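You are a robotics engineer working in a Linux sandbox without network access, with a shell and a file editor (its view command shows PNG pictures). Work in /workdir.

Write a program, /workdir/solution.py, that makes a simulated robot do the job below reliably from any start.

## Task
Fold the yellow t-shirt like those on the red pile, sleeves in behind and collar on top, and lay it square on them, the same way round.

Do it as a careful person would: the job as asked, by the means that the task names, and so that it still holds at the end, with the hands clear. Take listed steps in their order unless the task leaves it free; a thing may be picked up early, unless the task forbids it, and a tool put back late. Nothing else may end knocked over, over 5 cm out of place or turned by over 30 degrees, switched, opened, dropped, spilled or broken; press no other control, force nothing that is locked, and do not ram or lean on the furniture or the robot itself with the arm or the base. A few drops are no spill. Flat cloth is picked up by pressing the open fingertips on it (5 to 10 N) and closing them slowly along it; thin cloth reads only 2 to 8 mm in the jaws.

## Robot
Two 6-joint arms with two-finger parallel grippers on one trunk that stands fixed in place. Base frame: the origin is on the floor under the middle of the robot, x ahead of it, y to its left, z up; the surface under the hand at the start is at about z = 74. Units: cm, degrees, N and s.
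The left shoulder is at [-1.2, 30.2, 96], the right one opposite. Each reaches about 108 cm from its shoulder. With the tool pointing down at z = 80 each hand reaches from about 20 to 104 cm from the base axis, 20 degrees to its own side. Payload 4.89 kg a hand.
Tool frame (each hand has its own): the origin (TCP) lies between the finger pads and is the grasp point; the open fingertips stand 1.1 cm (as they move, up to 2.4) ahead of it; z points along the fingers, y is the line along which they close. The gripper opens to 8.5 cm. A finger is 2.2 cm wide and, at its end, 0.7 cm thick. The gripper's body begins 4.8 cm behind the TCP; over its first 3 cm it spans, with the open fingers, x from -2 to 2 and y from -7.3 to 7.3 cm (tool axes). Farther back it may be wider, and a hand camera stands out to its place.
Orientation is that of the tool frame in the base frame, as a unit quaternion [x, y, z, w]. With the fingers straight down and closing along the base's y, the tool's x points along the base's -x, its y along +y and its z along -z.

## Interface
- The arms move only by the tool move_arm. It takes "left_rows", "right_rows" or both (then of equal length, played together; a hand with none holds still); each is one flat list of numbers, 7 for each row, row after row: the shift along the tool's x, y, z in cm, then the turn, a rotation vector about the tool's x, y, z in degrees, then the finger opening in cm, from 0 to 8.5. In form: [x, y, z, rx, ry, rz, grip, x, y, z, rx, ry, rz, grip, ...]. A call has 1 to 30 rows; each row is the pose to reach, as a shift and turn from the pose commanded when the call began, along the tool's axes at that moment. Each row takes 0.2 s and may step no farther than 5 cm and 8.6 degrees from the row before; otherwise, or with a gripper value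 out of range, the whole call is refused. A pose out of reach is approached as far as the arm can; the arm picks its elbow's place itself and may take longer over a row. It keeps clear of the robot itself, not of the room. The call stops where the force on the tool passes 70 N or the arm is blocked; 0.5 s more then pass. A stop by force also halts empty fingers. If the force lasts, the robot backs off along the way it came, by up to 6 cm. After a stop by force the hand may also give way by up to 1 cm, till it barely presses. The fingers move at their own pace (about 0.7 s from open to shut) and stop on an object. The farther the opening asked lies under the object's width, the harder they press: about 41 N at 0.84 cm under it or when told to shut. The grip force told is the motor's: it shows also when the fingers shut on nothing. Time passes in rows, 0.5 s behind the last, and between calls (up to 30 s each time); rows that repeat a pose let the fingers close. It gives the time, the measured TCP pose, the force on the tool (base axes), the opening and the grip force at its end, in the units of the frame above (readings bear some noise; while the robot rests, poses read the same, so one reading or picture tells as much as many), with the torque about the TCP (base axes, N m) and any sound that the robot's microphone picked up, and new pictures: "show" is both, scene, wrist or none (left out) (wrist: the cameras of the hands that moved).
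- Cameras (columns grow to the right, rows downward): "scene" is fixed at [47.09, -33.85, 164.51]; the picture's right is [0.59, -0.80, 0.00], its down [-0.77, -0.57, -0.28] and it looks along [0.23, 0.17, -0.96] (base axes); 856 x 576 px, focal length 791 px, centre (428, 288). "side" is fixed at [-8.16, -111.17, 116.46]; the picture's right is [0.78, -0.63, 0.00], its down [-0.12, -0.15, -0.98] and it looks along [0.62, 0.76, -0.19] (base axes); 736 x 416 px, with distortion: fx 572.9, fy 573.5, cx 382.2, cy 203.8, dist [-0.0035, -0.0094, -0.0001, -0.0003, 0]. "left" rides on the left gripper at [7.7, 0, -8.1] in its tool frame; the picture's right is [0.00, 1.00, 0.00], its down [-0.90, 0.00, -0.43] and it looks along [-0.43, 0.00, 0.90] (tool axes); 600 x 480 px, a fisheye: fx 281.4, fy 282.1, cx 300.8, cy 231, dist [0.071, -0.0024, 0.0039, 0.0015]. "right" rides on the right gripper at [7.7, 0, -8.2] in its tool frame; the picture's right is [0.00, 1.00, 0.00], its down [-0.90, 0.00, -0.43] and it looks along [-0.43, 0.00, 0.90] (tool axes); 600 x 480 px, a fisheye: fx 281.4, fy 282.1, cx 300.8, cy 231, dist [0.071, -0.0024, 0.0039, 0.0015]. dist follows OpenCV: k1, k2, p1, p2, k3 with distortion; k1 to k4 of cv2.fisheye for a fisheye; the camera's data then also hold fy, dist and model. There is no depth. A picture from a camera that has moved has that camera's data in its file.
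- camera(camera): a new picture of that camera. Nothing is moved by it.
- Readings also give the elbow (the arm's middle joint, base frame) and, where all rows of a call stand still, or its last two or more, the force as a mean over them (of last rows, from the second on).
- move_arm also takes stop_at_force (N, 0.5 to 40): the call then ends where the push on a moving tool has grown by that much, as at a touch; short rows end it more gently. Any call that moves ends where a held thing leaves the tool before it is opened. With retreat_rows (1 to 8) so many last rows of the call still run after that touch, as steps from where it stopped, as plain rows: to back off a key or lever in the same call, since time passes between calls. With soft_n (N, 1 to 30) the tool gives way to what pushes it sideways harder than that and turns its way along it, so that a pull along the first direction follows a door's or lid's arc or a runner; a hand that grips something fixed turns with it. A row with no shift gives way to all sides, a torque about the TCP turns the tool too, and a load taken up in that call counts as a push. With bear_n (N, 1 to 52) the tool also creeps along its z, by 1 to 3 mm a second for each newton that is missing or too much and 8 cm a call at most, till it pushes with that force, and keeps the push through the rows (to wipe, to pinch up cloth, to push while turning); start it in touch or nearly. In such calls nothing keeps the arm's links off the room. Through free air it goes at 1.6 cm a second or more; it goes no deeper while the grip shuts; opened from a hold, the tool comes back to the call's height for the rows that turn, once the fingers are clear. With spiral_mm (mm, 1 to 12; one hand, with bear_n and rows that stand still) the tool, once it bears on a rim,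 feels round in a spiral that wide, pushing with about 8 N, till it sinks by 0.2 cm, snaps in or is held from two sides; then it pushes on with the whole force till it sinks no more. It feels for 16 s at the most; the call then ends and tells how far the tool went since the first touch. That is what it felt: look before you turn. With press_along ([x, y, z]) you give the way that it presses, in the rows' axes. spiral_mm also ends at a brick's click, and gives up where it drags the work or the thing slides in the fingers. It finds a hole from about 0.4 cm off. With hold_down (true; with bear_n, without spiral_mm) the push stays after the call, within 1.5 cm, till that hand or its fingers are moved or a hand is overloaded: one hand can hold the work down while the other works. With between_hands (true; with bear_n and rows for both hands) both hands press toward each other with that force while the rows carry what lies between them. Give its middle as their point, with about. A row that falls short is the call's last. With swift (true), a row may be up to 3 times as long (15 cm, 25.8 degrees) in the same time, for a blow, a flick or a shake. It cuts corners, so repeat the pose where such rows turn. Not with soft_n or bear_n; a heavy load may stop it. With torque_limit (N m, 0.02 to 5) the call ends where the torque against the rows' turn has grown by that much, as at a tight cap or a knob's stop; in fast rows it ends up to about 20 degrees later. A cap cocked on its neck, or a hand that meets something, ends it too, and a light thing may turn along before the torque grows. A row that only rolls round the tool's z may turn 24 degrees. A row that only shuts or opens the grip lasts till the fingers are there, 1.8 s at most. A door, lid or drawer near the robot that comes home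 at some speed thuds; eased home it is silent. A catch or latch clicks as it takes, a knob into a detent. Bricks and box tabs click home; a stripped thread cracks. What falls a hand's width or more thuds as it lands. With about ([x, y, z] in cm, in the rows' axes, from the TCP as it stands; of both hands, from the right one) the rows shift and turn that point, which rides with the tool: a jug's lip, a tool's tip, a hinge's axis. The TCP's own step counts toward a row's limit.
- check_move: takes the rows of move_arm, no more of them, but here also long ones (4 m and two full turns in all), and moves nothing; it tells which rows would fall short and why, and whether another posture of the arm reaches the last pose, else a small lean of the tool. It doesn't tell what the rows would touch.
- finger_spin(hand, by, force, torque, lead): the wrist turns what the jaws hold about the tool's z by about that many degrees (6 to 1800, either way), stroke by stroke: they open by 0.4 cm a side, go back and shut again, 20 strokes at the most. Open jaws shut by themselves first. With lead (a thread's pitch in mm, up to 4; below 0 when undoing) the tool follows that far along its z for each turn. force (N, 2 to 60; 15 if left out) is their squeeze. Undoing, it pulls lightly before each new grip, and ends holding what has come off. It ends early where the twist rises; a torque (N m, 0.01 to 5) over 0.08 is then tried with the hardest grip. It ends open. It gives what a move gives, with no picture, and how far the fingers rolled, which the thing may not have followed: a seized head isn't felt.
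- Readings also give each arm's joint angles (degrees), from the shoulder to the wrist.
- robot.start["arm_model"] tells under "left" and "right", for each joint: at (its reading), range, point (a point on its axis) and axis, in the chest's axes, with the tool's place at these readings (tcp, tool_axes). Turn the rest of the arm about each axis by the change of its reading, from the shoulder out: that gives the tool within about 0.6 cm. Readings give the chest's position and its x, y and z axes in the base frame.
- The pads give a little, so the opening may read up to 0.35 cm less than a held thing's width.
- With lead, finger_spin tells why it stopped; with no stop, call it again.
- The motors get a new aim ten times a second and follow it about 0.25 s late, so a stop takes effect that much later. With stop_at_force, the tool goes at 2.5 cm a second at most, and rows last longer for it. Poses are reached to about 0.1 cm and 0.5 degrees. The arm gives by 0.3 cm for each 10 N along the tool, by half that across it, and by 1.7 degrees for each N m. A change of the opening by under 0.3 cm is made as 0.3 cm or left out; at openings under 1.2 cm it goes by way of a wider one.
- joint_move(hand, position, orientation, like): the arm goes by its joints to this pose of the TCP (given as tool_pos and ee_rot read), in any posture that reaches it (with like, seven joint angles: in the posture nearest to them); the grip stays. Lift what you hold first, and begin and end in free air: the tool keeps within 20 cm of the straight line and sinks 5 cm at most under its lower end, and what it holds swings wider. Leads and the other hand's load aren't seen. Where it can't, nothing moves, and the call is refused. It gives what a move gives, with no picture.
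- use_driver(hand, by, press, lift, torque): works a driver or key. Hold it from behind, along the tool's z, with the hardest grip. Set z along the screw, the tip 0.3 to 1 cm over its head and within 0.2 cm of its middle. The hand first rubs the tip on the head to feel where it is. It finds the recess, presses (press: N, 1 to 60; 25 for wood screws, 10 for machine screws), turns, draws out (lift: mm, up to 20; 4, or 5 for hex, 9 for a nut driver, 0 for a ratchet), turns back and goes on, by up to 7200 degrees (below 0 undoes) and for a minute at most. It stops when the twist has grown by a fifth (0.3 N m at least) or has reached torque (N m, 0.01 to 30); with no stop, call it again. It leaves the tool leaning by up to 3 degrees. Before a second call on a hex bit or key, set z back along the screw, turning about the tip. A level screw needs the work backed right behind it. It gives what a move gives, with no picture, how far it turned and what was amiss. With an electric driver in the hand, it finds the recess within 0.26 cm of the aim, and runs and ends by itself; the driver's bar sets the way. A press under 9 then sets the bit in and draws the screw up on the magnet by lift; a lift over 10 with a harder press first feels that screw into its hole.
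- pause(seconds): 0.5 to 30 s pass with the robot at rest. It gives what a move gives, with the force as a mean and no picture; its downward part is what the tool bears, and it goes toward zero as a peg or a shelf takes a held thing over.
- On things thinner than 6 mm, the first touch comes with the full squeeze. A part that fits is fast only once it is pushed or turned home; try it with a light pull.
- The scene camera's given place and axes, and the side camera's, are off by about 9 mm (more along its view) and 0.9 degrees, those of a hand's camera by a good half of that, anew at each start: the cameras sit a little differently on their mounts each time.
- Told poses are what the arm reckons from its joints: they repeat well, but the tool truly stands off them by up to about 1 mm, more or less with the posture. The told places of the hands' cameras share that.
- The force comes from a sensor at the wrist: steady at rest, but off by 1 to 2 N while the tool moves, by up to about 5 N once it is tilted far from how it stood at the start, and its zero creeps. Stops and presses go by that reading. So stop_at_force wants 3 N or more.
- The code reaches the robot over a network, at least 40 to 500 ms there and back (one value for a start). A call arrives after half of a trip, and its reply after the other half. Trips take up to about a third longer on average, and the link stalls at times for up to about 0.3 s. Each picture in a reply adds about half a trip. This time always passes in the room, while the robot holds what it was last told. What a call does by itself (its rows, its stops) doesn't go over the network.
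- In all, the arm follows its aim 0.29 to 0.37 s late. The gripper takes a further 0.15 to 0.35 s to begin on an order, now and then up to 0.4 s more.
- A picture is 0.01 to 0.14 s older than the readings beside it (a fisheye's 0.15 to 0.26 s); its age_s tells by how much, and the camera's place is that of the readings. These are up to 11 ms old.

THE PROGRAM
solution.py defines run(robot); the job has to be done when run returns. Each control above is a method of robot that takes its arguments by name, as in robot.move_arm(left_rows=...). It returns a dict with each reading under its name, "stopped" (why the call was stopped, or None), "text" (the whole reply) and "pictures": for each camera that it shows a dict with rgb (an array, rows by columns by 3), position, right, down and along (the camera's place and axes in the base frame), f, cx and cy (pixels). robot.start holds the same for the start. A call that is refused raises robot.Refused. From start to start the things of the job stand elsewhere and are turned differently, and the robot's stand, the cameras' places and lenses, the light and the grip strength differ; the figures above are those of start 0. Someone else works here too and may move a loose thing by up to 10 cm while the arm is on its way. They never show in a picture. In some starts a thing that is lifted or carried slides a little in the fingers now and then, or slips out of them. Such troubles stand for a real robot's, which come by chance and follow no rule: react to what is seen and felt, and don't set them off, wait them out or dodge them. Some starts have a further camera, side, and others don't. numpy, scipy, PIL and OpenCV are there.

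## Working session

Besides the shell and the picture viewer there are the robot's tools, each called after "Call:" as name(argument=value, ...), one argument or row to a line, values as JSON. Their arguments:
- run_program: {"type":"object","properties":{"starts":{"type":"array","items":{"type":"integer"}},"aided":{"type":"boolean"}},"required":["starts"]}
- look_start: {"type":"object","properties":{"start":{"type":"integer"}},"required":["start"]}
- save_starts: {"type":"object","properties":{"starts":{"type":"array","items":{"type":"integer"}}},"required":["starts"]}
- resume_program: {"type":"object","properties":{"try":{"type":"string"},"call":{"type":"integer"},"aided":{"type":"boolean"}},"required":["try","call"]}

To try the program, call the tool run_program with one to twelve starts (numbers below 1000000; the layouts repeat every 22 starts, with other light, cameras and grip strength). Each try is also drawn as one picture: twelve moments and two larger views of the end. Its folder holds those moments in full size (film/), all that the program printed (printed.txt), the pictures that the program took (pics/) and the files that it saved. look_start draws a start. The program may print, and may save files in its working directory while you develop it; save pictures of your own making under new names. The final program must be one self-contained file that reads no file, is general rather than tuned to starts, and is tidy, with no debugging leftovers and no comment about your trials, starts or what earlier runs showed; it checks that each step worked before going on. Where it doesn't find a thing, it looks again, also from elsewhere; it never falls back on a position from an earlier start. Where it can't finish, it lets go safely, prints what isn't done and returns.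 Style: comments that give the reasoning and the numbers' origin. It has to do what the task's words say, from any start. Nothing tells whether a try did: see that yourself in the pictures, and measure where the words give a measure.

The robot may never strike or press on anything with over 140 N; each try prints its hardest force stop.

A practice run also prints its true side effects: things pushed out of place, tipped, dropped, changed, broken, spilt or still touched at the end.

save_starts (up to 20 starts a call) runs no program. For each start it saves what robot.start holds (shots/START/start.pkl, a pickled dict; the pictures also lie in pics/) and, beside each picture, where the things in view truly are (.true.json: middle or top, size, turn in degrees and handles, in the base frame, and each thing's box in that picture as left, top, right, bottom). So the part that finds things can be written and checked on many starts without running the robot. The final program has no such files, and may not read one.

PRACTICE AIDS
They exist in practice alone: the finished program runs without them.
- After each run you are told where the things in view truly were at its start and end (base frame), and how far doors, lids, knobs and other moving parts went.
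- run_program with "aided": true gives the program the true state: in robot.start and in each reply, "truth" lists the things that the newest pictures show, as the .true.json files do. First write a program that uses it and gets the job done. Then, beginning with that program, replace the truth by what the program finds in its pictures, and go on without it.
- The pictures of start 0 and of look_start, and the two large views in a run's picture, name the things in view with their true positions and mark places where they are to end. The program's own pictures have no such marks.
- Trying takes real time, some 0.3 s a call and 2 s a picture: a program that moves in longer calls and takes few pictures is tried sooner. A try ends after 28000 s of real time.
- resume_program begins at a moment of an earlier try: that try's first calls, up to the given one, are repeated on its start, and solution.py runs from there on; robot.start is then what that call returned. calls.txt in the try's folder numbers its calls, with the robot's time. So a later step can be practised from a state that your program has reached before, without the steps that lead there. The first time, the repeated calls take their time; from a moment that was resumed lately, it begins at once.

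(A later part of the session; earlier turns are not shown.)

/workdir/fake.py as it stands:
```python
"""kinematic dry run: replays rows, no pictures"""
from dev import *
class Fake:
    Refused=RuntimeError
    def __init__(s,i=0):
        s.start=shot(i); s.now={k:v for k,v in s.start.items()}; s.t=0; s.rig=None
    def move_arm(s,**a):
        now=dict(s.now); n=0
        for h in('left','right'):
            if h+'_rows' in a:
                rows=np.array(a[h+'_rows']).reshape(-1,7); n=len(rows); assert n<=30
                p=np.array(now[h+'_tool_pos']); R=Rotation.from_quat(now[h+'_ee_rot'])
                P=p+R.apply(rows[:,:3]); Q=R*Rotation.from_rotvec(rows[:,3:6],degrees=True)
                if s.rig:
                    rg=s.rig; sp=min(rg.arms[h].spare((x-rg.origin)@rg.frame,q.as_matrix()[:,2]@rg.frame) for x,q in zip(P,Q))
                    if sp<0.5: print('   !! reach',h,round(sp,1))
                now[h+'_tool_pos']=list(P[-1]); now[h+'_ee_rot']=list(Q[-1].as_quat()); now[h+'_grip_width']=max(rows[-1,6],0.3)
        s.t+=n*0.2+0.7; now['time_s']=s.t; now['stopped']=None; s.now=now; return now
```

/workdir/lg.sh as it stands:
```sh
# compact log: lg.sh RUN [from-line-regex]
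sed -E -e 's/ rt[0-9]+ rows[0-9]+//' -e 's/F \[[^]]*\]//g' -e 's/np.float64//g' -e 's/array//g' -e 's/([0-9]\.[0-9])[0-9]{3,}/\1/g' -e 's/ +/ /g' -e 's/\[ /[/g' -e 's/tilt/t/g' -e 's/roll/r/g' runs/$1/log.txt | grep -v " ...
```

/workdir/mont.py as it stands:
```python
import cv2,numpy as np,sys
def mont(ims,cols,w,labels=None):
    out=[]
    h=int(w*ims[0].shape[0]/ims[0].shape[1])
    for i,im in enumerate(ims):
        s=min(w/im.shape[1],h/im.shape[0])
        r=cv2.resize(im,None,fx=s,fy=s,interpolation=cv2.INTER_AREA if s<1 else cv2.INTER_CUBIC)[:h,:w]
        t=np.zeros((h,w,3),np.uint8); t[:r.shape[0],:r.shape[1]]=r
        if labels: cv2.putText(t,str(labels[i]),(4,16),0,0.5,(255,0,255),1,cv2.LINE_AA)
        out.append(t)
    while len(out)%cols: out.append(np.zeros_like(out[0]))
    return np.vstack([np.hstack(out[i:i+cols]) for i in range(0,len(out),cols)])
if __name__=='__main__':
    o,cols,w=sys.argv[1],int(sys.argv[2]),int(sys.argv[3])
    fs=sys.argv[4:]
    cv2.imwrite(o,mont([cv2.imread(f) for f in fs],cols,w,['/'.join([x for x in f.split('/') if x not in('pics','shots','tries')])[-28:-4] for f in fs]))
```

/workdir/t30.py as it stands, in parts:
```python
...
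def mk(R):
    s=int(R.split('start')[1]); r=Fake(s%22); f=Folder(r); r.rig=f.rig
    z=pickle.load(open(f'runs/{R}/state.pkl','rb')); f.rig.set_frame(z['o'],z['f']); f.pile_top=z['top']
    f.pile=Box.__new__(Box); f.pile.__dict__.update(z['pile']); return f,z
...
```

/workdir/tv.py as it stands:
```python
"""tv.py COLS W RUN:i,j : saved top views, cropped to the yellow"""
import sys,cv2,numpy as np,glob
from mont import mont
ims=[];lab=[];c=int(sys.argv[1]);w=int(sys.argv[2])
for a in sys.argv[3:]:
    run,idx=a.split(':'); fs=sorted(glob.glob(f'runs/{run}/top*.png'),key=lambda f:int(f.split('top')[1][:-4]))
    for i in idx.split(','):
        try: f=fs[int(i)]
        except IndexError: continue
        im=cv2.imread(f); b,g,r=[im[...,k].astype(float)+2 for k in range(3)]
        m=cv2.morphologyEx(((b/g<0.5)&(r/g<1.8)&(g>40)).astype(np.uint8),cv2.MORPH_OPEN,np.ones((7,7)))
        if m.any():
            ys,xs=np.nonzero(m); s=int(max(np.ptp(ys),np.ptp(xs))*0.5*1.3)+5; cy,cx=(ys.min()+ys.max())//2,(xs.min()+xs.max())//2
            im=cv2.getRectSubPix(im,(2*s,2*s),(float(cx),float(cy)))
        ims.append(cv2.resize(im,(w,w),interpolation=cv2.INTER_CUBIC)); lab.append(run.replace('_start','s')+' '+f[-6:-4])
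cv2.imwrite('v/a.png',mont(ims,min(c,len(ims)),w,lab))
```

Call:
run_program(
  starts=[234,217,207,256,218,210,225,213],
)

```text
start 234: the program ran to its end; ended at 411 s after 92 calls; force stops 0; side effects: none; picture: runs/068_start234/film.png
truly, at the start (base frame, cm): yellow t-shirt middle [79.8, -39.4, 76.6], its own corners (two of the hem, then the upper outer ends) [[74.2, -37.4, 74.6], [79.3, -35.7, 74.2], [78.3, -42.5, 74.1], [89.5, -28.5, 74.7]], the middle of its top edge [85.3, -39.3, 74.2], 20% lying open; folded red t-shirt middle [64.1, -69.4, 77.1], turned -115.0 degrees
truly, at the end (base frame, cm): yellow t-shirt middle [61.5, -70.0, 80.2], its own corners (two of the hem, then the upper outer ends) [[74.8, -71.7, 78.0], [69.3, -77.0, 79.6], [64.3, -69.1, 80.5], [62.7, -71.8, 81.5]], the middle of its top edge [71.3, -75.1, 79.0], 24% lying open; folded red t-shirt middle [62.7, -69.7, 77.1], turned -116.0 degrees; folded red t-shirt middle [63.7, -70.5, 75.0], turned -119.0 degrees; checked napkin middle [79.7, -99.1, 75.5], its own corners [[80.5, -94.4, 74.1], [89.0, -95.2, 74.1], [89.6, -106.0, 74.1], [66.2, -98.8, 74.1]], 33% lying open
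final [-1.1 -0.4  0.3  0.8] -1.5 1.1 {'its size': 1.5, 'its extent': 2.4, 'its edges': 1.1, 'its place': 1.6, 'a part that sticks out': 1.3, 'its corners': 2.9, 'creases': 1.4, 'a hidden front': 0.0, 'its collar': 0.2}
The yellow shirt lies folded on the pile.

start 217: the program ran to its end; ended at 454 s after 109 calls; force stops 0; side effects: none; picture: runs/068_start217/film.png
truly, at the start (base frame, cm): yellow t-shirt middle [89.0, -34.2, 76.6], its own corners (two of the hem, then the upper outer ends) [[84.4, -30.4, 74.6], [89.8, -30.6, 74.2], [86.5, -36.6, 74.1], [101.8, -27.3, 74.7]], the middle of its top edge [94.2, -36.0, 74.2], 20% lying open
truly, at the end (base frame, cm): yellow t-shirt middle [83.6, -42.8, 74.7], its own corners (two of the hem, then the upper outer ends) [[59.5, -30.8, 74.8], [74.3, -18.5, 74.7], [106.2, -33.6, 75.1], [92.8, -50.3, 75.9]], the middle of its top edge [97.0, -60.0, 74.2], 68% lying open; table caddy leaflet middle [111.7, -73.4, 87.3], turned -135.0 degrees; wooden caddy middle [86.1, -53.5, 51.5], turned -135.0 degrees
trying again: an arm fell short of its aim
trying again: an arm fell short of its aim
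trying again: an arm fell short of its aim
trying again: an arm fell short of its aim
trying again: an arm fell short of its aim
trying again: an arm fell short of its aim
trying again: an arm fell short of its aim
trying again: an arm fell short of its aim
trying again: an arm fell short of its aim
trying again: an arm fell short of its aim
trying again: an arm fell short of its aim
trying again: an arm fell short of its aim
trying again: an arm fell short of its aim
trying again: an arm fell short of its aim
trying again: an arm fell short of its aim
trying again: an arm fell short of its aim
trying again: an arm fell short of its aim
trying again: an arm fell short of its aim
trying again: an arm fell short of its aim
trying again: an arm fell short of its aim
Not done: the yellow shirt doesn't lie neatly folded on the pile, as too many steps went wrong
Letting go of the shirt failed too: an arm fell short of its aim

start 207: the program ran to its end; ended at 269 s after 58 calls; force stops 0; side effects: none; picture: runs/068_start207/film.png
truly, at the start (base frame, cm): yellow t-shirt middle [84.7, -37.9, 76.6], its own corners (two of the hem, then the upper outer ends) [[80.5, -33.8, 74.6], [85.8, -34.3, 74.2], [82.1, -40.1, 74.1], [98.1, -32.0, 74.7]], the middle of its top edge [89.8, -40.1, 74.2], 20% lying open; folded red t-shirt middle [48.9, -71.4, 77.1], turned -149.0 degrees; folded red t-shirt middle [48.4, -72.9, 75.0], turned -151.0 degrees
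truly, at the end (base frame, cm): yellow t-shirt middle [48.3, -70.3, 79.9], its own corners (two of the hem, then the upper outer ends) [[60.1, -79.6, 78.4], [52.3, -81.5, 79.3], [51.0, -69.7, 79.7], [46.0, -73.6, 80.6]], the middle of its top edge [54.3, -80.1, 79.5], 25% lying open; folded red t-shirt middle [48.9, -71.4, 77.1], turned -149.0 degrees; folded red t-shirt middle [48.4, -72.9, 75.0], turned -151.0 degrees
final [ 0.  -0.8  0.2  0.9] -0.8 1.1 {'its size': 1.1, 'its extent': 2.1, 'its edges': 0.9, 'its place': 1.3, 'a part that sticks out': 1.1, 'its corners': 2.9, 'creases': 0.7, 'a hidden front': 7.3, 'its collar': 0.8}
The yellow shirt lies folded on the pile.

start 256: the program ran to its end; ended at 680 s after 145 calls; force stops 0; side effects: none; picture: runs/068_start256/film.png
truly, at the start (base frame, cm): yellow t-shirt middle [79.8, -39.4, 76.6], its own corners (two of the hem, then the upper outer ends) [[74.2, -37.4, 74.6], [79.3, -35.7, 74.2], [78.3, -42.5, 74.1], [89.5, -28.5, 74.7]], the middle of its top edge [85.3, -39.3, 74.2], 20% lying open; folded red t-shirt middle [64.1, -69.4, 77.1], turned -115.0 degrees; folded red t-shirt middle [65.1, -70.3, 75.0], turned -117.0 degrees
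truly, at the end (base frame, cm): yellow t-shirt middle [87.0, -42.0, 74.5], its own corners (two of the hem, then the upper outer ends) [[57.5, -37.1, 74.2], [80.6, -13.7, 75.0], [111.7, -31.5, 76.6], [78.0, -68.2, 77.7]], the middle of its top edge [102.9, -56.5, 74.2], 93% lying open; table caddy leaflet middle [111.7, -73.4, 87.3], turned -135.0 degrees
trying again: the shirt wouldn't lie flat
Not done: the yellow shirt doesn't lie neatly folded on the pile, as too much time has gone

start 218: the program ran to its end; ended at 244 s after 57 calls; force stops 0; side effects: none; picture: runs/068_start218/film.png
truly, at the start (base frame, cm): yellow t-shirt middle [82.3, -35.9, 76.6], its own corners (two of the hem, then the upper outer ends) [[76.3, -35.1, 74.6], [81.0, -32.4, 74.2], [81.4, -39.3, 74.1], [89.4, -23.2, 74.7]], the middle of its top edge [87.6, -34.6, 74.2], 21% lying open; folded red t-shirt middle [57.8, -72.6, 77.1], turned -103.0 degrees; folded red t-shirt middle [58.6, -73.5, 75.0], turned -106.0 degrees
truly, at the end (base frame, cm): yellow t-shirt middle [57.4, -72.6, 80.2], its own corners (two of the hem, then the upper outer ends) [[68.3, -72.6, 79.3], [65.7, -80.6, 78.4], [59.6, -70.2, 80.6], [60.0, -76.9, 80.1]], the middle of its top edge [68.7, -76.2, 81.2], 24% lying open; folded red t-shirt middle [57.8, -72.6, 77.1], turned -103.0 degrees; folded red t-shirt middle [58.6, -73.5, 75.0], turned -106.0 degrees; checked napkin middle [76.2, -95.6, 75.5], its own corners [[76.9, -90.8, 74.1], [85.4, -91.6, 74.1], [86.1, -102.5, 74.1], [62.6, -95.3, 74.1]], 33% lying open
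final [-0.4 -0.3 -0.3  0.8] -0.7 0.5 {'its size': 0.7, 'its extent': 1.6, 'its edges': 0.8, 'its place': 1.0, 'a part that sticks out': 1.0, 'its corners': 2.5, 'creases': 1.8, 'a hidden front': 0.2, 'its collar': 1.2}
The yellow shirt lies folded on the pile.

start 210: the program ran to its end; ended at 140 s after 47 calls; force stops 0; side effects: tee is still touched; picture: runs/068_start210/film.png
truly, at the start (base frame, cm): yellow t-shirt middle [66.1, -39.2, 76.6], its own corners (two of the hem, then the upper outer ends) [[60.1, -39.3, 74.6], [64.3, -35.9, 74.2], [65.7, -42.7, 74.1], [71.3, -25.6, 74.7]], the middle of its top edge [71.2, -37.1, 74.2], 20% lying open; folded red t-shirt middle [50.7, -80.0, 77.1], turned -130.0 degrees; folded red t-shirt middle [51.5, -81.2, 75.0], turned -132.0 degrees
truly, at the end (base frame, cm): yellow t-shirt middle [63.3, -80.5, 99.3], its own corners (two of the hem, then the upper outer ends) [[62.9, -78.5, 78.3], [56.7, -81.5, 91.7], [64.3, -81.2, 129.0], [64.5, -83.3, 77.4]], the middle of its top edge [73.2, -78.4, 102.8], 9% lying open
trying again: an arm fell short of its aim
trying again: an arm fell short of its aim
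trying again: an arm fell short of its aim
trying again: an arm fell short of its aim
trying again: an arm fell short of its aim
trying again: an arm fell short of its aim
trying again: an arm fell short of its aim
trying again: an arm fell short of its aim
trying again: an arm fell short of its aim
trying again: an arm fell short of its aim
trying again: an arm fell short of its aim
trying again: an arm fell short of its aim
trying again: an arm fell short of its aim
trying again: an arm fell short of its aim
trying again: an arm fell short of its aim
trying again: an arm fell short of its aim
trying again: an arm fell short of its aim
trying again: an arm fell short of its aim
trying again: an arm fell short of its aim
trying again: an arm fell short of its aim
Not done: the yellow shirt doesn't lie neatly folded on the pile, as too many steps went wrong
Letting go of the shirt failed too: an arm fell short of its aim

start 225: the program ran to its end; ended at 212 s after 52 calls; force stops 0; side effects: none; picture: runs/068_start225/film.png
truly, at the start (base frame, cm): yellow t-shirt middle [74.9, -36.0, 76.6], its own corners (two of the hem, then the upper outer ends) [[70.5, -32.0, 74.6], [75.9, -32.4, 74.2], [72.3, -38.3, 74.1], [88.1, -29.7, 74.7]], the middle of its top edge [80.1, -38.0, 74.2], 20% lying open; folded red t-shirt middle [45.3, -58.4, 77.1], turned -129.0 degrees; folded red t-shirt middle [46.1, -59.6, 75.0], turned -132.0 degrees
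truly, at the end (base frame, cm): yellow t-shirt middle [44.0, -57.9, 80.0], its own corners (two of the hem, then the upper outer ends) [[56.2, -60.9, 78.6], [49.1, -72.0, 79.0], [45.0, -55.5, 80.4], [42.3, -58.7, 80.0]], the middle of its top edge [52.3, -65.2, 78.3], 25% lying open; folded red t-shirt middle [45.3, -58.4, 77.1], turned -129.0 degrees; folded red t-shirt middle [46.1, -59.6, 75.0], turned -132.0 degrees
final [-0.7  0.3  0.3  0.8] -0.4 1.0 {'its size': 1.0, 'its extent': 2.2, 'its edges': 0.8, 'its place': 1.3, 'a part that sticks out': 1.1, 'its corners': 2.2, 'creases': 1.5, 'a hidden front': 7.3, 'its collar': 1.8}
The yellow shirt lies folded on the pile.

start 213: the program ran to its end; ended at 136 s after 47 calls; force stops 0; side effects: tee is still touched; picture: runs/068_start213/film.png
truly, at the start (base frame, cm): yellow t-shirt middle [77.1, -35.9, 76.6], its own corners (two of the hem, then the upper outer ends) [[72.1, -32.8, 74.6], [77.4, -32.2, 74.2], [75.0, -38.6, 74.1], [88.9, -27.3, 74.7]], the middle of its top edge [82.6, -36.9, 74.2], 20% lying open; folded red t-shirt middle [46.5, -79.3, 77.1], turned -146.0 degrees; folded red t-shirt middle [46.0, -80.9, 75.0], turned -148.0 degrees
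truly, at the end (base frame, cm): yellow t-shirt middle [62.9, -78.8, 98.6], its own corners (two of the hem, then the upper outer ends) [[59.4, -78.9, 74.2], [55.5, -74.1, 91.4], [64.1, -80.0, 128.6], [64.7, -82.2, 77.0]], the middle of its top edge [70.3, -79.6, 101.3], 9% lying open
trying again: an arm fell short of its aim
trying again: an arm fell short of its aim
trying again: an arm fell short of its aim
trying again: an arm fell short of its aim
trying again: an arm fell short of its aim
trying again: an arm fell short of its aim
trying again: an arm fell short of its aim
trying again: an arm fell short of its aim
trying again: an arm fell short of its aim
trying again: an arm fell short of its aim
trying again: an arm fell short of its aim
trying again: an arm fell short of its aim
trying again: an arm fell short of its aim
trying again: an arm fell short of its aim
trying again: an arm fell short of its aim
trying again: an arm fell short of its aim
trying again: an arm fell short of its aim
trying again: an arm fell short of its aim
trying again: an arm fell short of its aim
trying again: an arm fell short of its aim
Not done: the yellow shirt doesn't lie neatly folded on the pile, as too many steps went wrong
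Letting go of the shirt failed too: an arm fell short of its aim
```

```bash
cd /workdir; for s in 210 213 217; do echo == $s; sh lg.sh 068_start$s 520 | grep -m2 -B7 -A2 "TROUBLE"; done; echo; for s in 256 234 217 207; do echo == $s; sh lg.sh 068_start$s | grep -E "^(layout|shift|widths|packet|edge|final|third|trail)" ; done
```

```text
== 210
t99.9 l [16. 0.9 14.2] t9 r-9 w0.36 r [44. 26. 34.1] t0 r-21 w8.53 
third [(([28.7, 13.8]), 56, ([10.2, 14.9])), (([38.2, 14.9]), 74, ([19.4, 17.6])), (([34.3, 38.8]), 56, ([11.4, 40.5]))]
t105.6 l [16. 0.9 14.2] t9 r-9 w0.36 r [36.9 16.3 0.2] t0 r-110 w0.29 
shift [0. -0. 0.] 11.9 11.6
t111.3 l [55.7 12.3 44.1] t52 r27 w0.36 r [65.5 44.7 54.2] t8 r5 w0.29 
 SHORT right [70. 43.8 56.5] [65.6 44.4 56.6] left hand out of reach, approached as far as the arm can: row 23 (row 23: the arm would meet the other arm; short by 1.4 cm and 1.0 degrees) | right hand out of reach, approached as far as the arm can: row 23 (row 23: the arm would meet the other arm; short by 1.8 cm and 1.0 degrees) | left joints allow a turn about the tool's z of: [10.0, -10.0] | right joints allow a turn about the tool's z of: 
 SHORT left [58.2 10.2 44.3] [55. 10.6 45.5] left hand out of reach, approached as far as the arm can: row 23 (row 23: the arm would meet the other arm; short by 1.4 cm and 1.0 degrees) | right hand out of reach, approached as far as the arm can: row 23 (row 23: the arm would meet the other arm; short by 1.8 cm and 1.0 degrees) | left joints allow a turn about the tool's z of: [10.0, -10.0] | right joints allow a turn about the tool's z of: 
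TROUBLE an arm fell short of its aim 
t113.1 l [55.7 12.3 44.2] t52 r28 w2.56 r [65.5 44.7 54.2] t8 r5 w0.29 
 SHORT left [54.9 10.3 54.6] [55. 10.6 45.7] left hand out of reach, approached as far as the arm can: row 2 (row 2: the arm would meet the other arm; short by 0.8 cm and 6.0 degrees) | left joints allow a turn about the tool's z of: [10.0, -10.0]
TROUBLE an arm fell short of its aim 
t114.5 l [55.7 12.3 44.2] t52 r28 w2.56 r [65.5 44.7 54.2] t8 r5 w0.29 
 SHORT left [54.9 10.3 54.8] [55. 10.6 45.7] left hand out of reach, approached as far as the arm can: row 2 (row 2: the arm would meet the other arm; short by 0.9 cm and 7.0 degrees) | left joints allow a turn about the tool's z of: [10.0, -10.0]
== 213
t95.0 l [16. 1.2 14.2] t9 r-10 w0.20 r [43.9 26. 34.1] t0 r-23 w8.48 
third [(([38.6, 13.3]), 80, ([20.2, 15.9])), (([35.4, 37.4]), 52, ([12.8, 39. ]))]
t100.9 l [16. 1.1 14.3] t9 r-10 w0.20 r [37.7 14.7 0.2] t0 r-117 w0.40 
shift [0. -0. 0.] 16.2 17.5
t106.6 l [56. 12.1 43.9] t49 r24 w0.20 r [65.7 44.6 54. ] t6 r4 w0.33 
 SHORT left [58.3 10.3 44.4] [55.4 10.3 45.5] left hand out of reach, approached as far as the arm can: row 23 (row 23: the arm would meet the other arm; short by 1.2 cm and 1.0 degrees) | right hand out of reach, approached as far as the arm can: row 23 (row 23: the arm would meet the other arm; short by 1.8 cm and 2.0 degrees) | left joints allow a turn about the tool's z of: [0.0, -10.0] | right joints allow a turn about the tool's z of: [
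 SHORT right [70. 43.9 56.5] [65.7 44.4 56.4] left hand out of reach, approached as far as the arm can: row 23 (row 23: the arm would meet the other arm; short by 1.2 cm and 1.0 degrees) | right hand out of reach, approached as far as the arm can: row 23 (row 23: the arm would meet the other arm; short by 1.8 cm and 2.0 degrees) | left joints allow a turn about the tool's z of: [0.0, -10.0] | right joints allow a turn about the tool's z of: [
TROUBLE an arm fell short of its aim 
t108.8 l [56. 12. 44.8] t50 r30 w2.48 r [65.6 44.6 54. ] t6 r4 w0.33 
 SHORT left [55.3 10.1 54.7] [55.4 10.3 46.4] left hand out of reach, approached as far as the arm can: row 3 (row 3: the arm would meet the other arm; short by 1.0 cm and 7.0 degrees) | left joints allow a turn about the tool's z of: [0.0, 0.0]
TROUBLE an arm fell short of its aim 
t110.2 l [56. 12. 44.8] t50 r30 w2.48 r [65.6 44.6 54. ] t6 r4 w0.33 
 SHORT left [55.2 10. 55.5] [55.4 10.3 46.3] left hand out of reach, approached as far as the arm can: row 2 (row 2: the arm would meet the other arm; short by 1.0 cm and 7.0 degrees) | left joints allow a turn about the tool's z of: [0.0, 0.0]
== 217
t416.8 l [35.9 3.7 9.5] t5 r0 w2.52 r [31.9 38.3 9.1] t0 r-27 w2.48 
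t420.4 l [36.1 -34.1 25.9] t0 r-6 w8.48 r [38.7 22.3 49.8] t6 r-33 w8.48 
follow [470. 442.5] [0. 0.]
layout [37.7 2.5] 90.6 {-1: (0.8)} {-1: (26.4)} {'left': (9.2), 'right': (8.5)} {'left': (9.1), 'right': (9.6)}
t424.9 l [22.8 4.7 8.6] t8 r-12 w3.00 r [12.3 36.1 8.9] t38 r-41 w3.00 
 SHORT left [22.6 4.7 2.1] [22.8 4.4 10.9] left hand out of reach, approached as far as the arm can: row 13 (row 13: the arm would meet the other arm; short by 0.4 cm and 0.0 degrees) | left joints allow a turn about the tool's z of: [130.0, -150.0] | right joints allow a turn about the tool's z of: [130.0, -210.0]
 SHORT right [12.3 34.8 2.2] [12.3 34.6 10.8] left hand out of reach, approached as far as the arm can: row 13 (row 13: the arm would meet the other arm; short by 0.4 cm and 0.0 degrees) | left joints allow a turn about the tool's z of: [130.0, -150.0] | right joints allow a turn about the tool's z of: [130.0, -210.0]
TROUBLE an arm fell short of its aim 
t426.5 l [22.9 4.7 8.7] t8 r-11 w2.48 r [12.3 36.1 8.9] t38 r-41 w3.00 
 SHORT left [22.9 4.3 19.7] [22.9 4.4 11.1] left hand out of reach, approached as far as the arm can: row 2 (row 2: the arm would meet the other arm; short by 1.4 cm and 0.0 degrees) | left joints allow a turn about the tool's z of: [130.0, -150.0]
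TROUBLE an arm fell short of its aim 
t427.9 l [22.9 4.7 8.7] t8 r-11 w2.48 r [12.3 36.1 8.9] t38 r-41 w3.00 
 SHORT left [22.9 4.3 19.9] [22.9 4.4 11.1] left hand out of reach, approached as far as the arm can: row 2 (row 2: the arm would meet the other arm; short by 1.6 cm and 1.0 degrees) | left joints allow a turn about the tool's z of: [130.0, -150.0]

== 256
edge -0.0
layout [18.2 -11.1] 63.6 3.7 {-1: (27.9), 1: (28.8)} {-1: (12.1), 1: (11.4)} False 350.52
trail [29.5 8. ] [-0.5 -0.9] 87.8 54.4
third [(([29. , 13.6]), 41, ([10.5, 14.7])), (([37.6, 13.3]), 77, ([19.1, 16. ])), (([36.4, 37.5]), 51, ([13.7, 39.6]))]
shift [3.5 -1.2 0. ] -0.2 2.0
layout [35.6 5. ] 96.5 0.5 {-1: (2.4), 1: (3.3)} {-1: (25.5), 1: (26.6)} False 1602.2
shift [3.5 -1.2 0. ] -0.2 2.0
layout [36.5 -0.2] 97.5 3.6 {-1: (6.8), 1: (7.8)} {-1: (27.2), 1: (25.6)} False 1518.04
shift [3.5 -1.2 0. ] -0.2 2.0
layout [34.3 0.3] 91.5 2.4 {-1: (5.7), 1: (9.7)} {-1: (27.4), 1: (25.6)} True 1480.76
shift [3.5 -1.2 0. ] -0.2 2.0
layout [35.2 0.3] 95.7 3.2 {-1: (5.3), 1: (7.4)} {-1: (23.5), 1: (26.7)} True 1519.32
shift [3.5 -1.2 0. ] -0.2 2.0
layout [32.8 2.1] 90.9 0.6 {-1: (3.8), 1: (7.5)} {-1: (26.6), 1: (25.1)} False 1512.48
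trail [31.2 18.9] [0.1 -1. ] 74.5 44.3
trail [26.9 9.9] [0. -1.] 80.7 44.8
third [(([32.6, 20.3]), 64, ([14.4, 13.9])), (([41.4, 42.8]), 78, ([19.2, 37.6]))]
trail [28.8 11. ] [-0.7 -0.7] 88.4 52.0
third [(([30.9, 13.6]), 54, ([12.7, 13.4])), (([37.8, 14.6]), 73, ([19.3, 15.6])), (([36.7, 37.4]), 55, ([14.3, 37.8]))]
shift [3.5 -1.2 0. ] -0.2 2.0
layout [34.2 3.3] 94.6 0.7 {-1: (3.4), 1: (5.7)} {-1: (24.7), 1: (25.0)} False 1493.68
shift [3.5 -1.2 0. ] -0.2 2.0
layout [36.2 -2.1] 96.5 1.6 {-1: (9.2), 1: (9.7)} {-1: (26.9), 1: (24.7)} False 1348.28
shift [3.5 -1.2 0. ] -0.2 2.0
layout [34.6 -0.7] 95.1 1.3 {-1: (7.0), 1: (8.4)} {-1: (26.5), 1: (26.5)} False 1349.52
shift [3.5 -1.2 0. ] -0.2 2.0
layout [34.2 0.2] 93.8 1.5 {-1: (5.3), 1: (7.4)} {-1: (26.5), 1: (26.3)} False 1431.08
shift [3.5 -1.2 0. ] -0.2 2.0
layout [35. -0.6] 94.9 1.8 {-1: (6.4), 1: (8.2)} {-1: (25.0), 1: (26.0)} False 1406.36
shift [3.5 -1.2 0. ] -0.2 2.0
layout [34.5 -2.2] 93.5 1.8 {-1: (8.0), 1: (10.5)} {-1: (25.0), 1: (25.8)} False 1343.92
shift [3.5 -1.2 0. ] -0.2 2.0
layout [35.3 -1.3] 95.8 1.5 {-1: (7.9), 1: (9.9)} {-1: (24.6), 1: (25.4)} False 1353.08
shift [3.5 -1.2 0. ] -0.2 2.0
layout [35.5 1.1] 96.3 0.6 {-1: (5.3), 1: (6.6)} {-1: (24.0), 1: (27.6)} False 1460.68
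shift [3.5 -1.2 0. ] -0.2 2.0
layout [36.6 -0.9] 97.4 2.8 {-1: (6.4), 1: (6.4)} {-1: (23.8), 1: (25.9)} True 1507.24
trail [23.4 13.1] [-0.8 -0.6] 103.3 53.4
third [(([40.1, 37.1]), 76, ([17.6, 39.4]))]
trail [27.4 10. ] [-0.6 -0.8] 81.6 53.8
third [(([28.2, 12. ]), 67, ([10.1, 13. ])), (([38.2, 13. ]), 78, ([19.8, 15.7])), (([35. , 36.7]), 53, ([12.5, 38.5]))]
shift [3.5 -1.2 0. ] -0.2 2.0
== 234
edge 0.8
layout [19.4 -11.5] 63.5 3.9 {-1: (28.2), 1: (29.1)} {-1: (11.9), 1: (11.4)} False 343.48
trail [27.7 7.8] [-0.5 -0.8] 80.3 55.4
third [(([29. , 14.4]), 40, ([10.4, 15.4])), (([38.3, 15.2]), 73, ([19.5, 17.8])), (([35. , 38.9]), 53, ([12.1, 40.6]))]
shift [4.5 -1.6 0. ] 0.3 2.1
layout [38.3 0.5] 96.9 2.3 {-1: (6.2), 1: (7.1)} {-1: (26.8), 1: (25.1)} False 1524.64
shift [4.5 -1.6 0. ] 0.3 2.1
layout [37.3 -2. ] 96.4 2.5 {-1: (7.6), 1: (7.8)} {-1: (24.7), 1: (26.0)} False 1470.68
shift [4.5 -1.6 0. ] 0.3 2.1
layout [35.8 5.1] 94.9 2.6 {-1: (0.9), 1: (1.0)} {-1: (26.2), 1: (26.2)} True 1668.28
shift [4.5 -1.6 0. ] 0.3 2.1
layout [35.3 3.3] 93.7 2.2 {-1: (1.3), 1: (1.8)} {-1: (26.1), 1: (25.7)} False 1687.48
shift [4.5 -1.6 0. ] 1.1 2.8
layout [37.1 -0.5] 95.9 2.1 {-1: (5.7), 1: (6.3)} {-1: (25.4), 1: (25.8)} False 1522.08
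trail [37.4 6.3] [-0.4 -0.9] 68.4 52.6
third [(([36.6, 14.7]), 77, ([18.2, 15.8])), (([35.2, 38.5]), 36, ([12.6, 39. ])), (([33.9, 44.9]), 66, ([10.2, 45.1]))]
shift [4.5 -1.6 0. ] 1.1 2.8
layout [35.1 -1.1] 93.8 3.7 {-1: (10.5), 1: (8.9)} {-1: (25.6), 1: (26.2)} True 1360.76
shift [4.5 -1.6 0. ] 1.1 2.8
layout [36.2 5.1] 94.9 0.5 {-1: (1.0), 1: (1.4)} {-1: (26.0), 1: (26.2)} False 1712.68
layout [40.2 4.9] 94.6 {-1: (0.3)} {-1: (25.7)} {'left': (10.2), 'right': (9.6)} {'left': (9.0), 'right': (9.6)}
widths 0.6 -1.5
packet [40.5 6.8] 95.0 19.5 21.9 0.9 edge 0.1 4.7 17.2
final [-1.1 -0.4 0.3 0.8] -1.4 1.1 -3.8 0.25
== 217
edge -0.3
layout [-5.2 -0.2] 44.1 5.8 {-1: (29.2), 1: (29.3)} {-1: (10.2), 1: (13.1)} False 340.2
trail [26.4 10. ] [-0.6 -0.8] 82.9 53.9
third [(([29.1, 12. ]), 74, ([11. , 13.1])), (([39.2, 13.4]), 77, ([20.6, 16.2])), (([35.5, 36.8]), 58, ([12.9, 38.7]))]
shift [2.5 -0.9 0. ] 9.2 8.1
layout [30.6 3.4] 90.9 0.6 {-1: (1.0), 1: (4.7)} {-1: (25.1), 1: (27.1)} False 1611.96
shift [2.5 -0.9 0. ] 9.2 8.1
layout [30.1 -3.7] 91.6 2.6 {-1: (6.5), 1: (7.1)} {-1: (26.0), 1: (26.0)} False 1428.36
shift [2.5 -0.9 0. ] 9.2 8.1
layout [29.2 -1.4] 88.7 1.8 {-1: (5.1), 1: (6.8)} {-1: (26.5), 1: (26.0)} True 1513.92
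shift [2.5 -0.9 0. ] 9.2 8.1
layout [29.6 -2.2] 89.4 2.6 {-1: (5.1), 1: (6.4)} {-1: (26.2), 1: (26.9)} True 1513.36
shift [2.5 -0.9 0. ] 9.2 8.1
layout [28.2 1.2] 85.9 0.8 {-1: (2.3), 1: (5.3)} {-1: (25.5), 1: (26.3)} False 1533.16
trail [32.8 18.1] [0.2 -1. ] 79.8 44.5
trail [27.1 10.3] [0.2 -1. ] 80.3 44.3
third [(([33.2, 21.5]), 72, ([14.7, 15.2])), (([41.8, 44.1]), 93, ([19.3, 39. ])), (([32.2, 46. ]), 66, ([9.4, 39.2]))]
trail [31.7 10.3] [-0.5 -0.9] 66.1 51.3
third [(([38.8, 14.3]), 72, ([20.6, 14.6])), (([37.9, 38.4]), 48, ([15.5, 38.2]))]
shift [2.5 -0.9 0. ] 9.2 8.1
layout [28.3 1.9] 87.5 0.6 {-1: (2.8), 1: (5.5)} {-1: (25.5), 1: (26.8)} False 1526.0
shift [2.5 -0.9 0. ] 9.2 8.1
layout [30.5 1.6] 93.9 0.9 {-1: (3.2), 1: (3.6)} {-1: (25.3), 1: (26.8)} False 1560.84
layout [37.7 2.5] 90.6 {-1: (0.8)} {-1: (26.4)} {'left': (9.2), 'right': (8.5)} {'left': (9.1), 'right': (9.6)}
== 207
edge 0.8
layout [46.6 -9.3] 117.2 3.6 {-1: (28.0), 1: (28.3)} {-1: (10.6), 1: (10.9)} False 339.28
trail [28.4 9.3] [-0.6 -0.8] 76.6 53.7
third [(([29.9, 13.2]), 73, ([11.6, 14.3])), (([39.9, 14.2]), 81, ([21.3, 17.1])), (([36.7, 38.1]), 59, ([14.1, 40.1]))]
shift [3. -1. 0.] 17.2 18.7
layout [30.7 3.2] 90.1 0.8 {-1: (2.7), 1: (2.5)} {-1: (25.9), 1: (26.5)} False 1569.16
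shift [3. -1. 0.] 17.2 18.7
layout [32.7 3.9] 93.3 0.9 {-1: (1.1), 1: (0.7)} {-1: (26.2), 1: (27.1)} False 1707.44
layout [39.6 4.1] 92.6 {-1: (0.3)} {-1: (25.9)} {'left': (9.1), 'right': (10.5)} {'left': (9.1), 'right': (9.7)}
widths -0.0 -0.4
packet [38.8 7.9] 91.3 19.7 22.9 0.3 edge -0.0 3.9 19.0
final [0. -0.8 0.2 0.9] -0.7 1.1 1.7 0.75
```

```bash
cd /workdir && ls runs/068_start256/top* | wc -l; python3 tv.py 6 300 068_start256:11,12,13,14,15,16,17,18,19,20,21,22,23,24,25,26,27,28,29,30,31,32,33,34
```

```text
41
```

View /workdir/v/a.png

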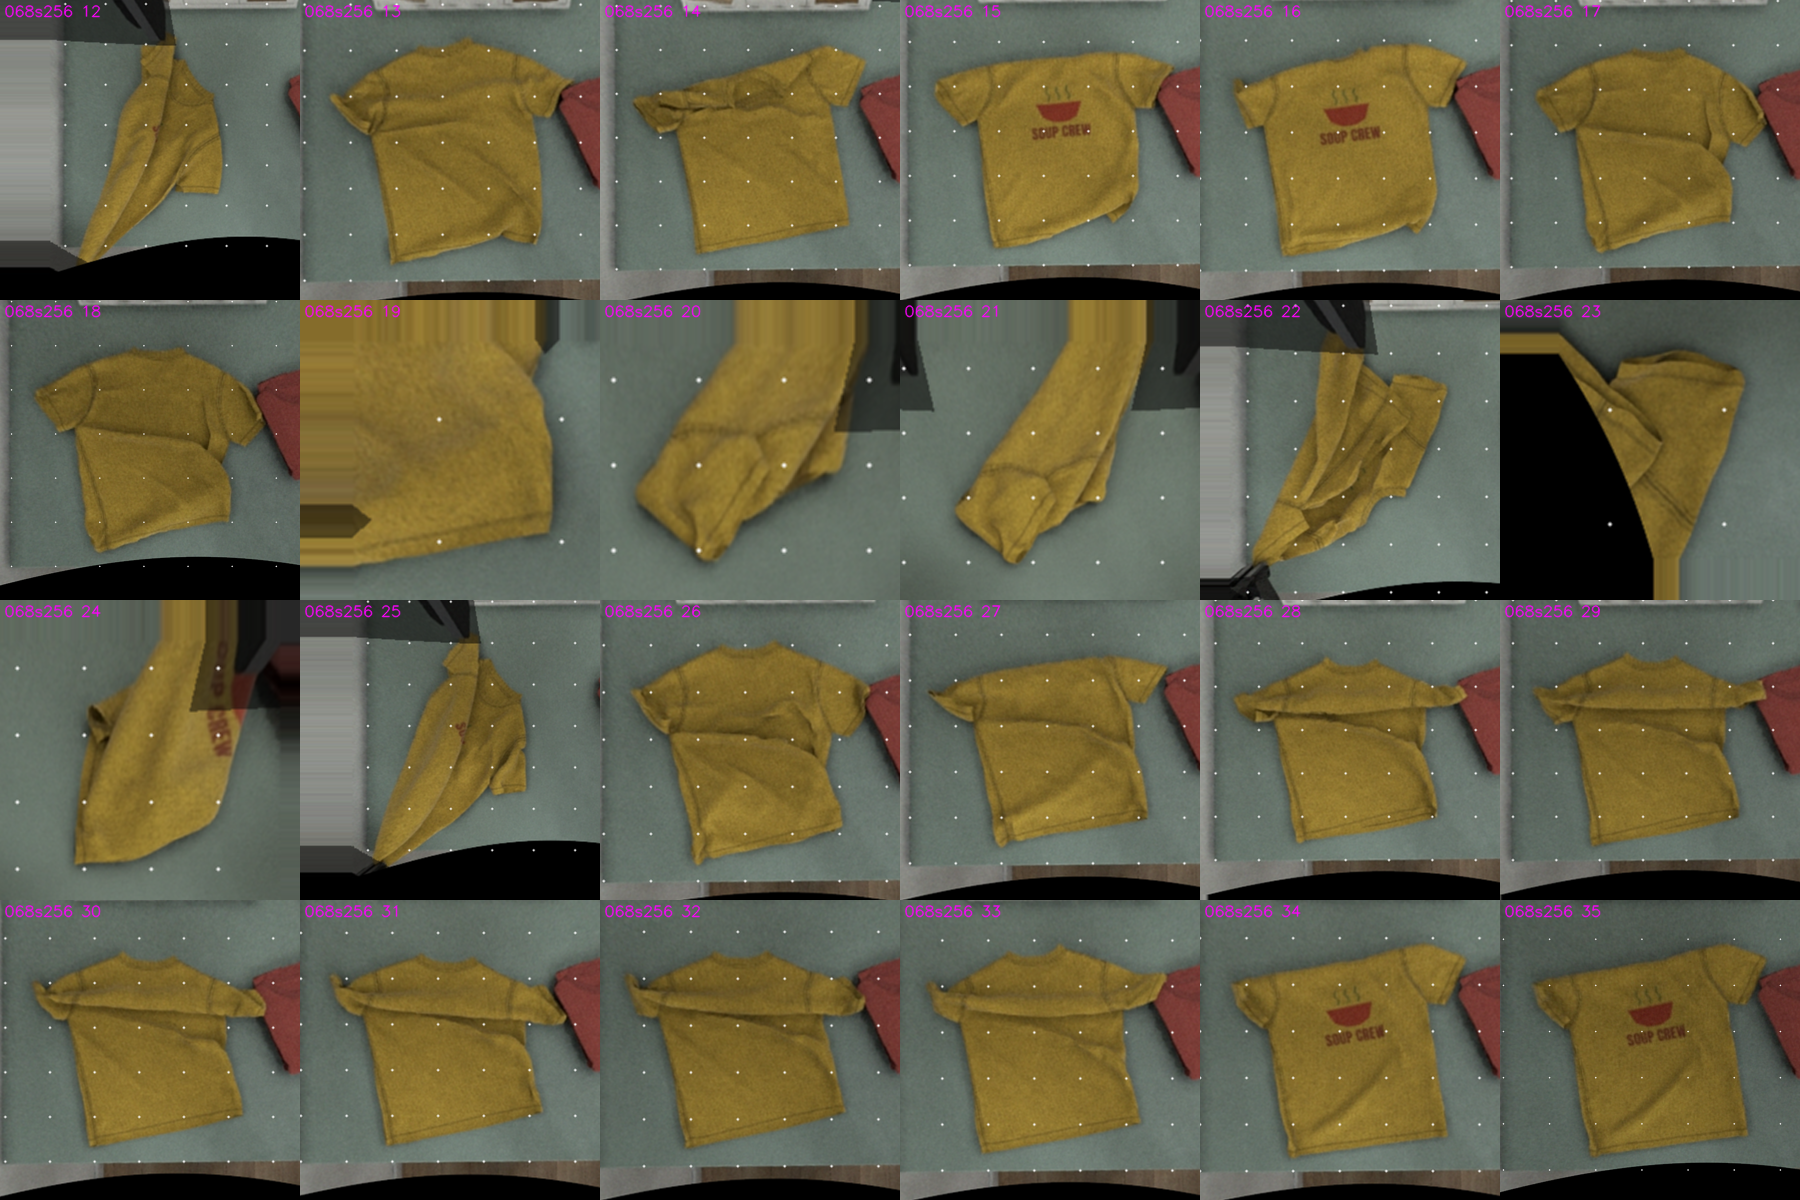

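```bash
cd /workdir && python3 - <<'E'
import glob,cv2,numpy as np
from mont import mont
ims=[];lab=[]
for R in ('068_start217','068_start234','068_start207'):
    fs=sorted(glob.glob(f'runs/{R}/top*.png'),key=lambda f:int(f.split('top')[1][:-4]))
    for f in fs[11:]:
        im=cv2.imread(f)
        if im.shape[:2]==(360,520):
            b,g,r=[im[...,k].astype(float)+2 for k in range(3)]
            if ((b/g<0.5)&(r/g<1.8)&(g>40)).sum()>25*1300: ims.append(im[10:335,10:335]); lab.append(R[9:]+' '+f[-6:-4])
cv2.imwrite('v/a.png',mont(ims,6,300,lab))
E
grep -l check_move *.py old/*.py old/*/*.py runs/*/solution.py 2>/dev/null | head; grep -h -i "fall short\|falls short\|all rows" runs/*/printed.txt runs/*/log.txt 2>/dev/null | cut -c1-400 | head -8
python3 - <<'E'
from t30 import *
f,z=mk('068_start210')
for h in f.arms:
    a=f.arms[h]; print(h,a.base,a.upper,a.fore,a.hand,a.link,a.offset)
    m=f.rig.robot.start['arm_model'][h]; print(np.array(m['point']),np.array(m['axis']),m['tcp'],sep='\n')
E
```

```text
runs/009_start12/solution.py
runs/010_start12/solution.py
runs/011_start12/solution.py
runs/012_start12/solution.py
runs/013_start12/solution.py
runs/014_start12/solution.py
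runs/015_start12/solution.py
runs/016_start12/solution.py
runs/017_start12/solution.py
runs/018_start12/solution.py
100 -5 30 [25.1 19.7 17.  14.3 11.5  8.7  5.7  2.9  3.3  4.5  5.9  8.  10.5] right hand would fall short: row 5, 6, 7, 8, 9, 10, 11, 12, 13 (row 5: the arm would meet the robot's body; short by 0.3 cm and 6.0 degrees; no clear posture reaches the last pose from here; it does with the tool turned by [5.0, 24.0, -17.0] degrees about the base axes)
100 -5 35 [29.1 24.6 21.9 19.2 16.6 13.8 11.2  8.5  6.   4.   3.6  5.4  8. ] right hand would fall short: row 7, 8, 9, 10, 11, 12, 13 (row 7: the arm would meet the robot's body; short by 0.3 cm and 7.0 degrees; no clear posture reaches the last pose from here; it does with the tool turned by [-13.0, 11.0, -25.0] degrees about the base axes)
100 -5 40 [33.4 29.5 26.9 24.3 21.7 19.2 16.8 14.5 12.5 10.9 10.   9.8 10.6] right hand would fall short: row 9, 10, 11, 12, 13 (row 9: the arm would meet the robot's body; short by 0.3 cm and 7.0 degrees; no clear posture reaches the last pose from here; it does with the tool turned by [-7.0, 6.0, -12.0] degrees about the base axes)
100 -5 45 [37.8 34.5 31.9 29.4 26.9 24.5 22.2 20.1 18.3 16.9 15.9 15.6 15.9] right hand would fall short: row 12, 13 (row 12: the arm would meet the robot's body; short by 0.1 cm and 3.0 degrees; no clear posture reaches the last pose from here; it does with the tool turned by [10.0, 11.0, 0.0] degrees about the base axes)
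115 -35 30 [25.1 19.7 17.4 15.2 13.  10.8  8.8  7.1  5.9  5.7  6.5  8.1 10.1] right hand would fall short: row 5, 6, 7, 8, 9, 10, 11, 12, 13 (row 5: the arm would meet the robot's body; short by 0.2 cm and 4.0 degrees; no clear posture reaches the last pose from here; it does with the tool turned by [-12.0, -1.0, -9.0] degrees about the base axes)
115 -35 35 [29.1 24.6 22.3 20.2 18.1 16.1 14.3 12.8 11.7 11.1 11.3 12.1 13.4] right hand would fall short: row 8, 9, 10, 11, 12, 13 (row 8: the arm would meet the robot's body; short by 0.3 cm and 7.0 degrees; another posture of the arm reaches the last pose)
115 -35 40 [33.4 29.5 27.3 25.2 23.2 21.3 19.6 18.2 17.1 16.5 16.3 16.7 17.6] right hand would fall short: row 13 (row 13: the arm would meet the robot's body; short by 0.1 cm and 3.0 degrees; no clear posture reaches the last pose from here; it does with the tool turned by [12.0, 8.0, 0.0] degrees about the base axes)
100 25 30 [25.1 19.7 17.4 15.1 12.9 10.7  8.7  7.2  6.4  6.4  7.   7.3  6.3] right hand would fall short: row 5, 6, 7, 8, 9, 10, 11, 12, 13 (row 5: the arm would meet the robot's body; short by 0.2 cm and 5.0 degrees; no clear posture reaches the last pose from here; it does with the tool turned by [17.0, -3.0, 25.0] degrees about the base axes)
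left [ 18.34 -82.77  21.97] 42.50199725474962 39.20679588005038 24.20710855788634 9.99482023721469 -13.39512197380917
[[ 6.   42.    0.  ]
 [-2.31 30.98  0.  ]
 [-2.31 30.98  0.  ]
 [15.46 33.98 40.66]
 [46.72 10.39 38.79]
 [39.07  0.26 38.79]
 [47.03 -5.77 28.77]]
[[ 0.   0.  -1. ]
 [ 0.6  0.8  0. ]
 [ 0.   0.   0. ]
 [ 0.6  0.8  0. ]
 [-0.6 -0.8  0. ]
 [ 0.8 -0.6 -0. ]
 [ 0.   0.   1. ]]
[47.0, -5.78, 14.57]
right [ 78.3  -23.94  21.97] 42.50228671785702 39.206441794640895 24.206659776705454 9.99967282158348 13.394713071000847
[[  6.   -42.     0.  ]
 [ 14.05 -30.79   0.  ]
 [ 14.05 -30.79   0.  ]
 [ -4.01 -33.94  40.52]
 [ 27.25 -56.41  33.1 ]
 [ 34.66 -46.09  33.1 ]
 [ 42.78 -51.94  23.11]]
[[ 0.    0.    1.  ]
 [ 0.58  0.81  0.  ]
 [ 0.    0.    0.  ]
 [ 0.58  0.81  0.  ]
 [-0.58 -0.81  0.  ]
 [-0.81  0.58 -0.  ]
 [ 0.   -0.   -1.  ]]
[42.78, -51.95, 8.9]
```

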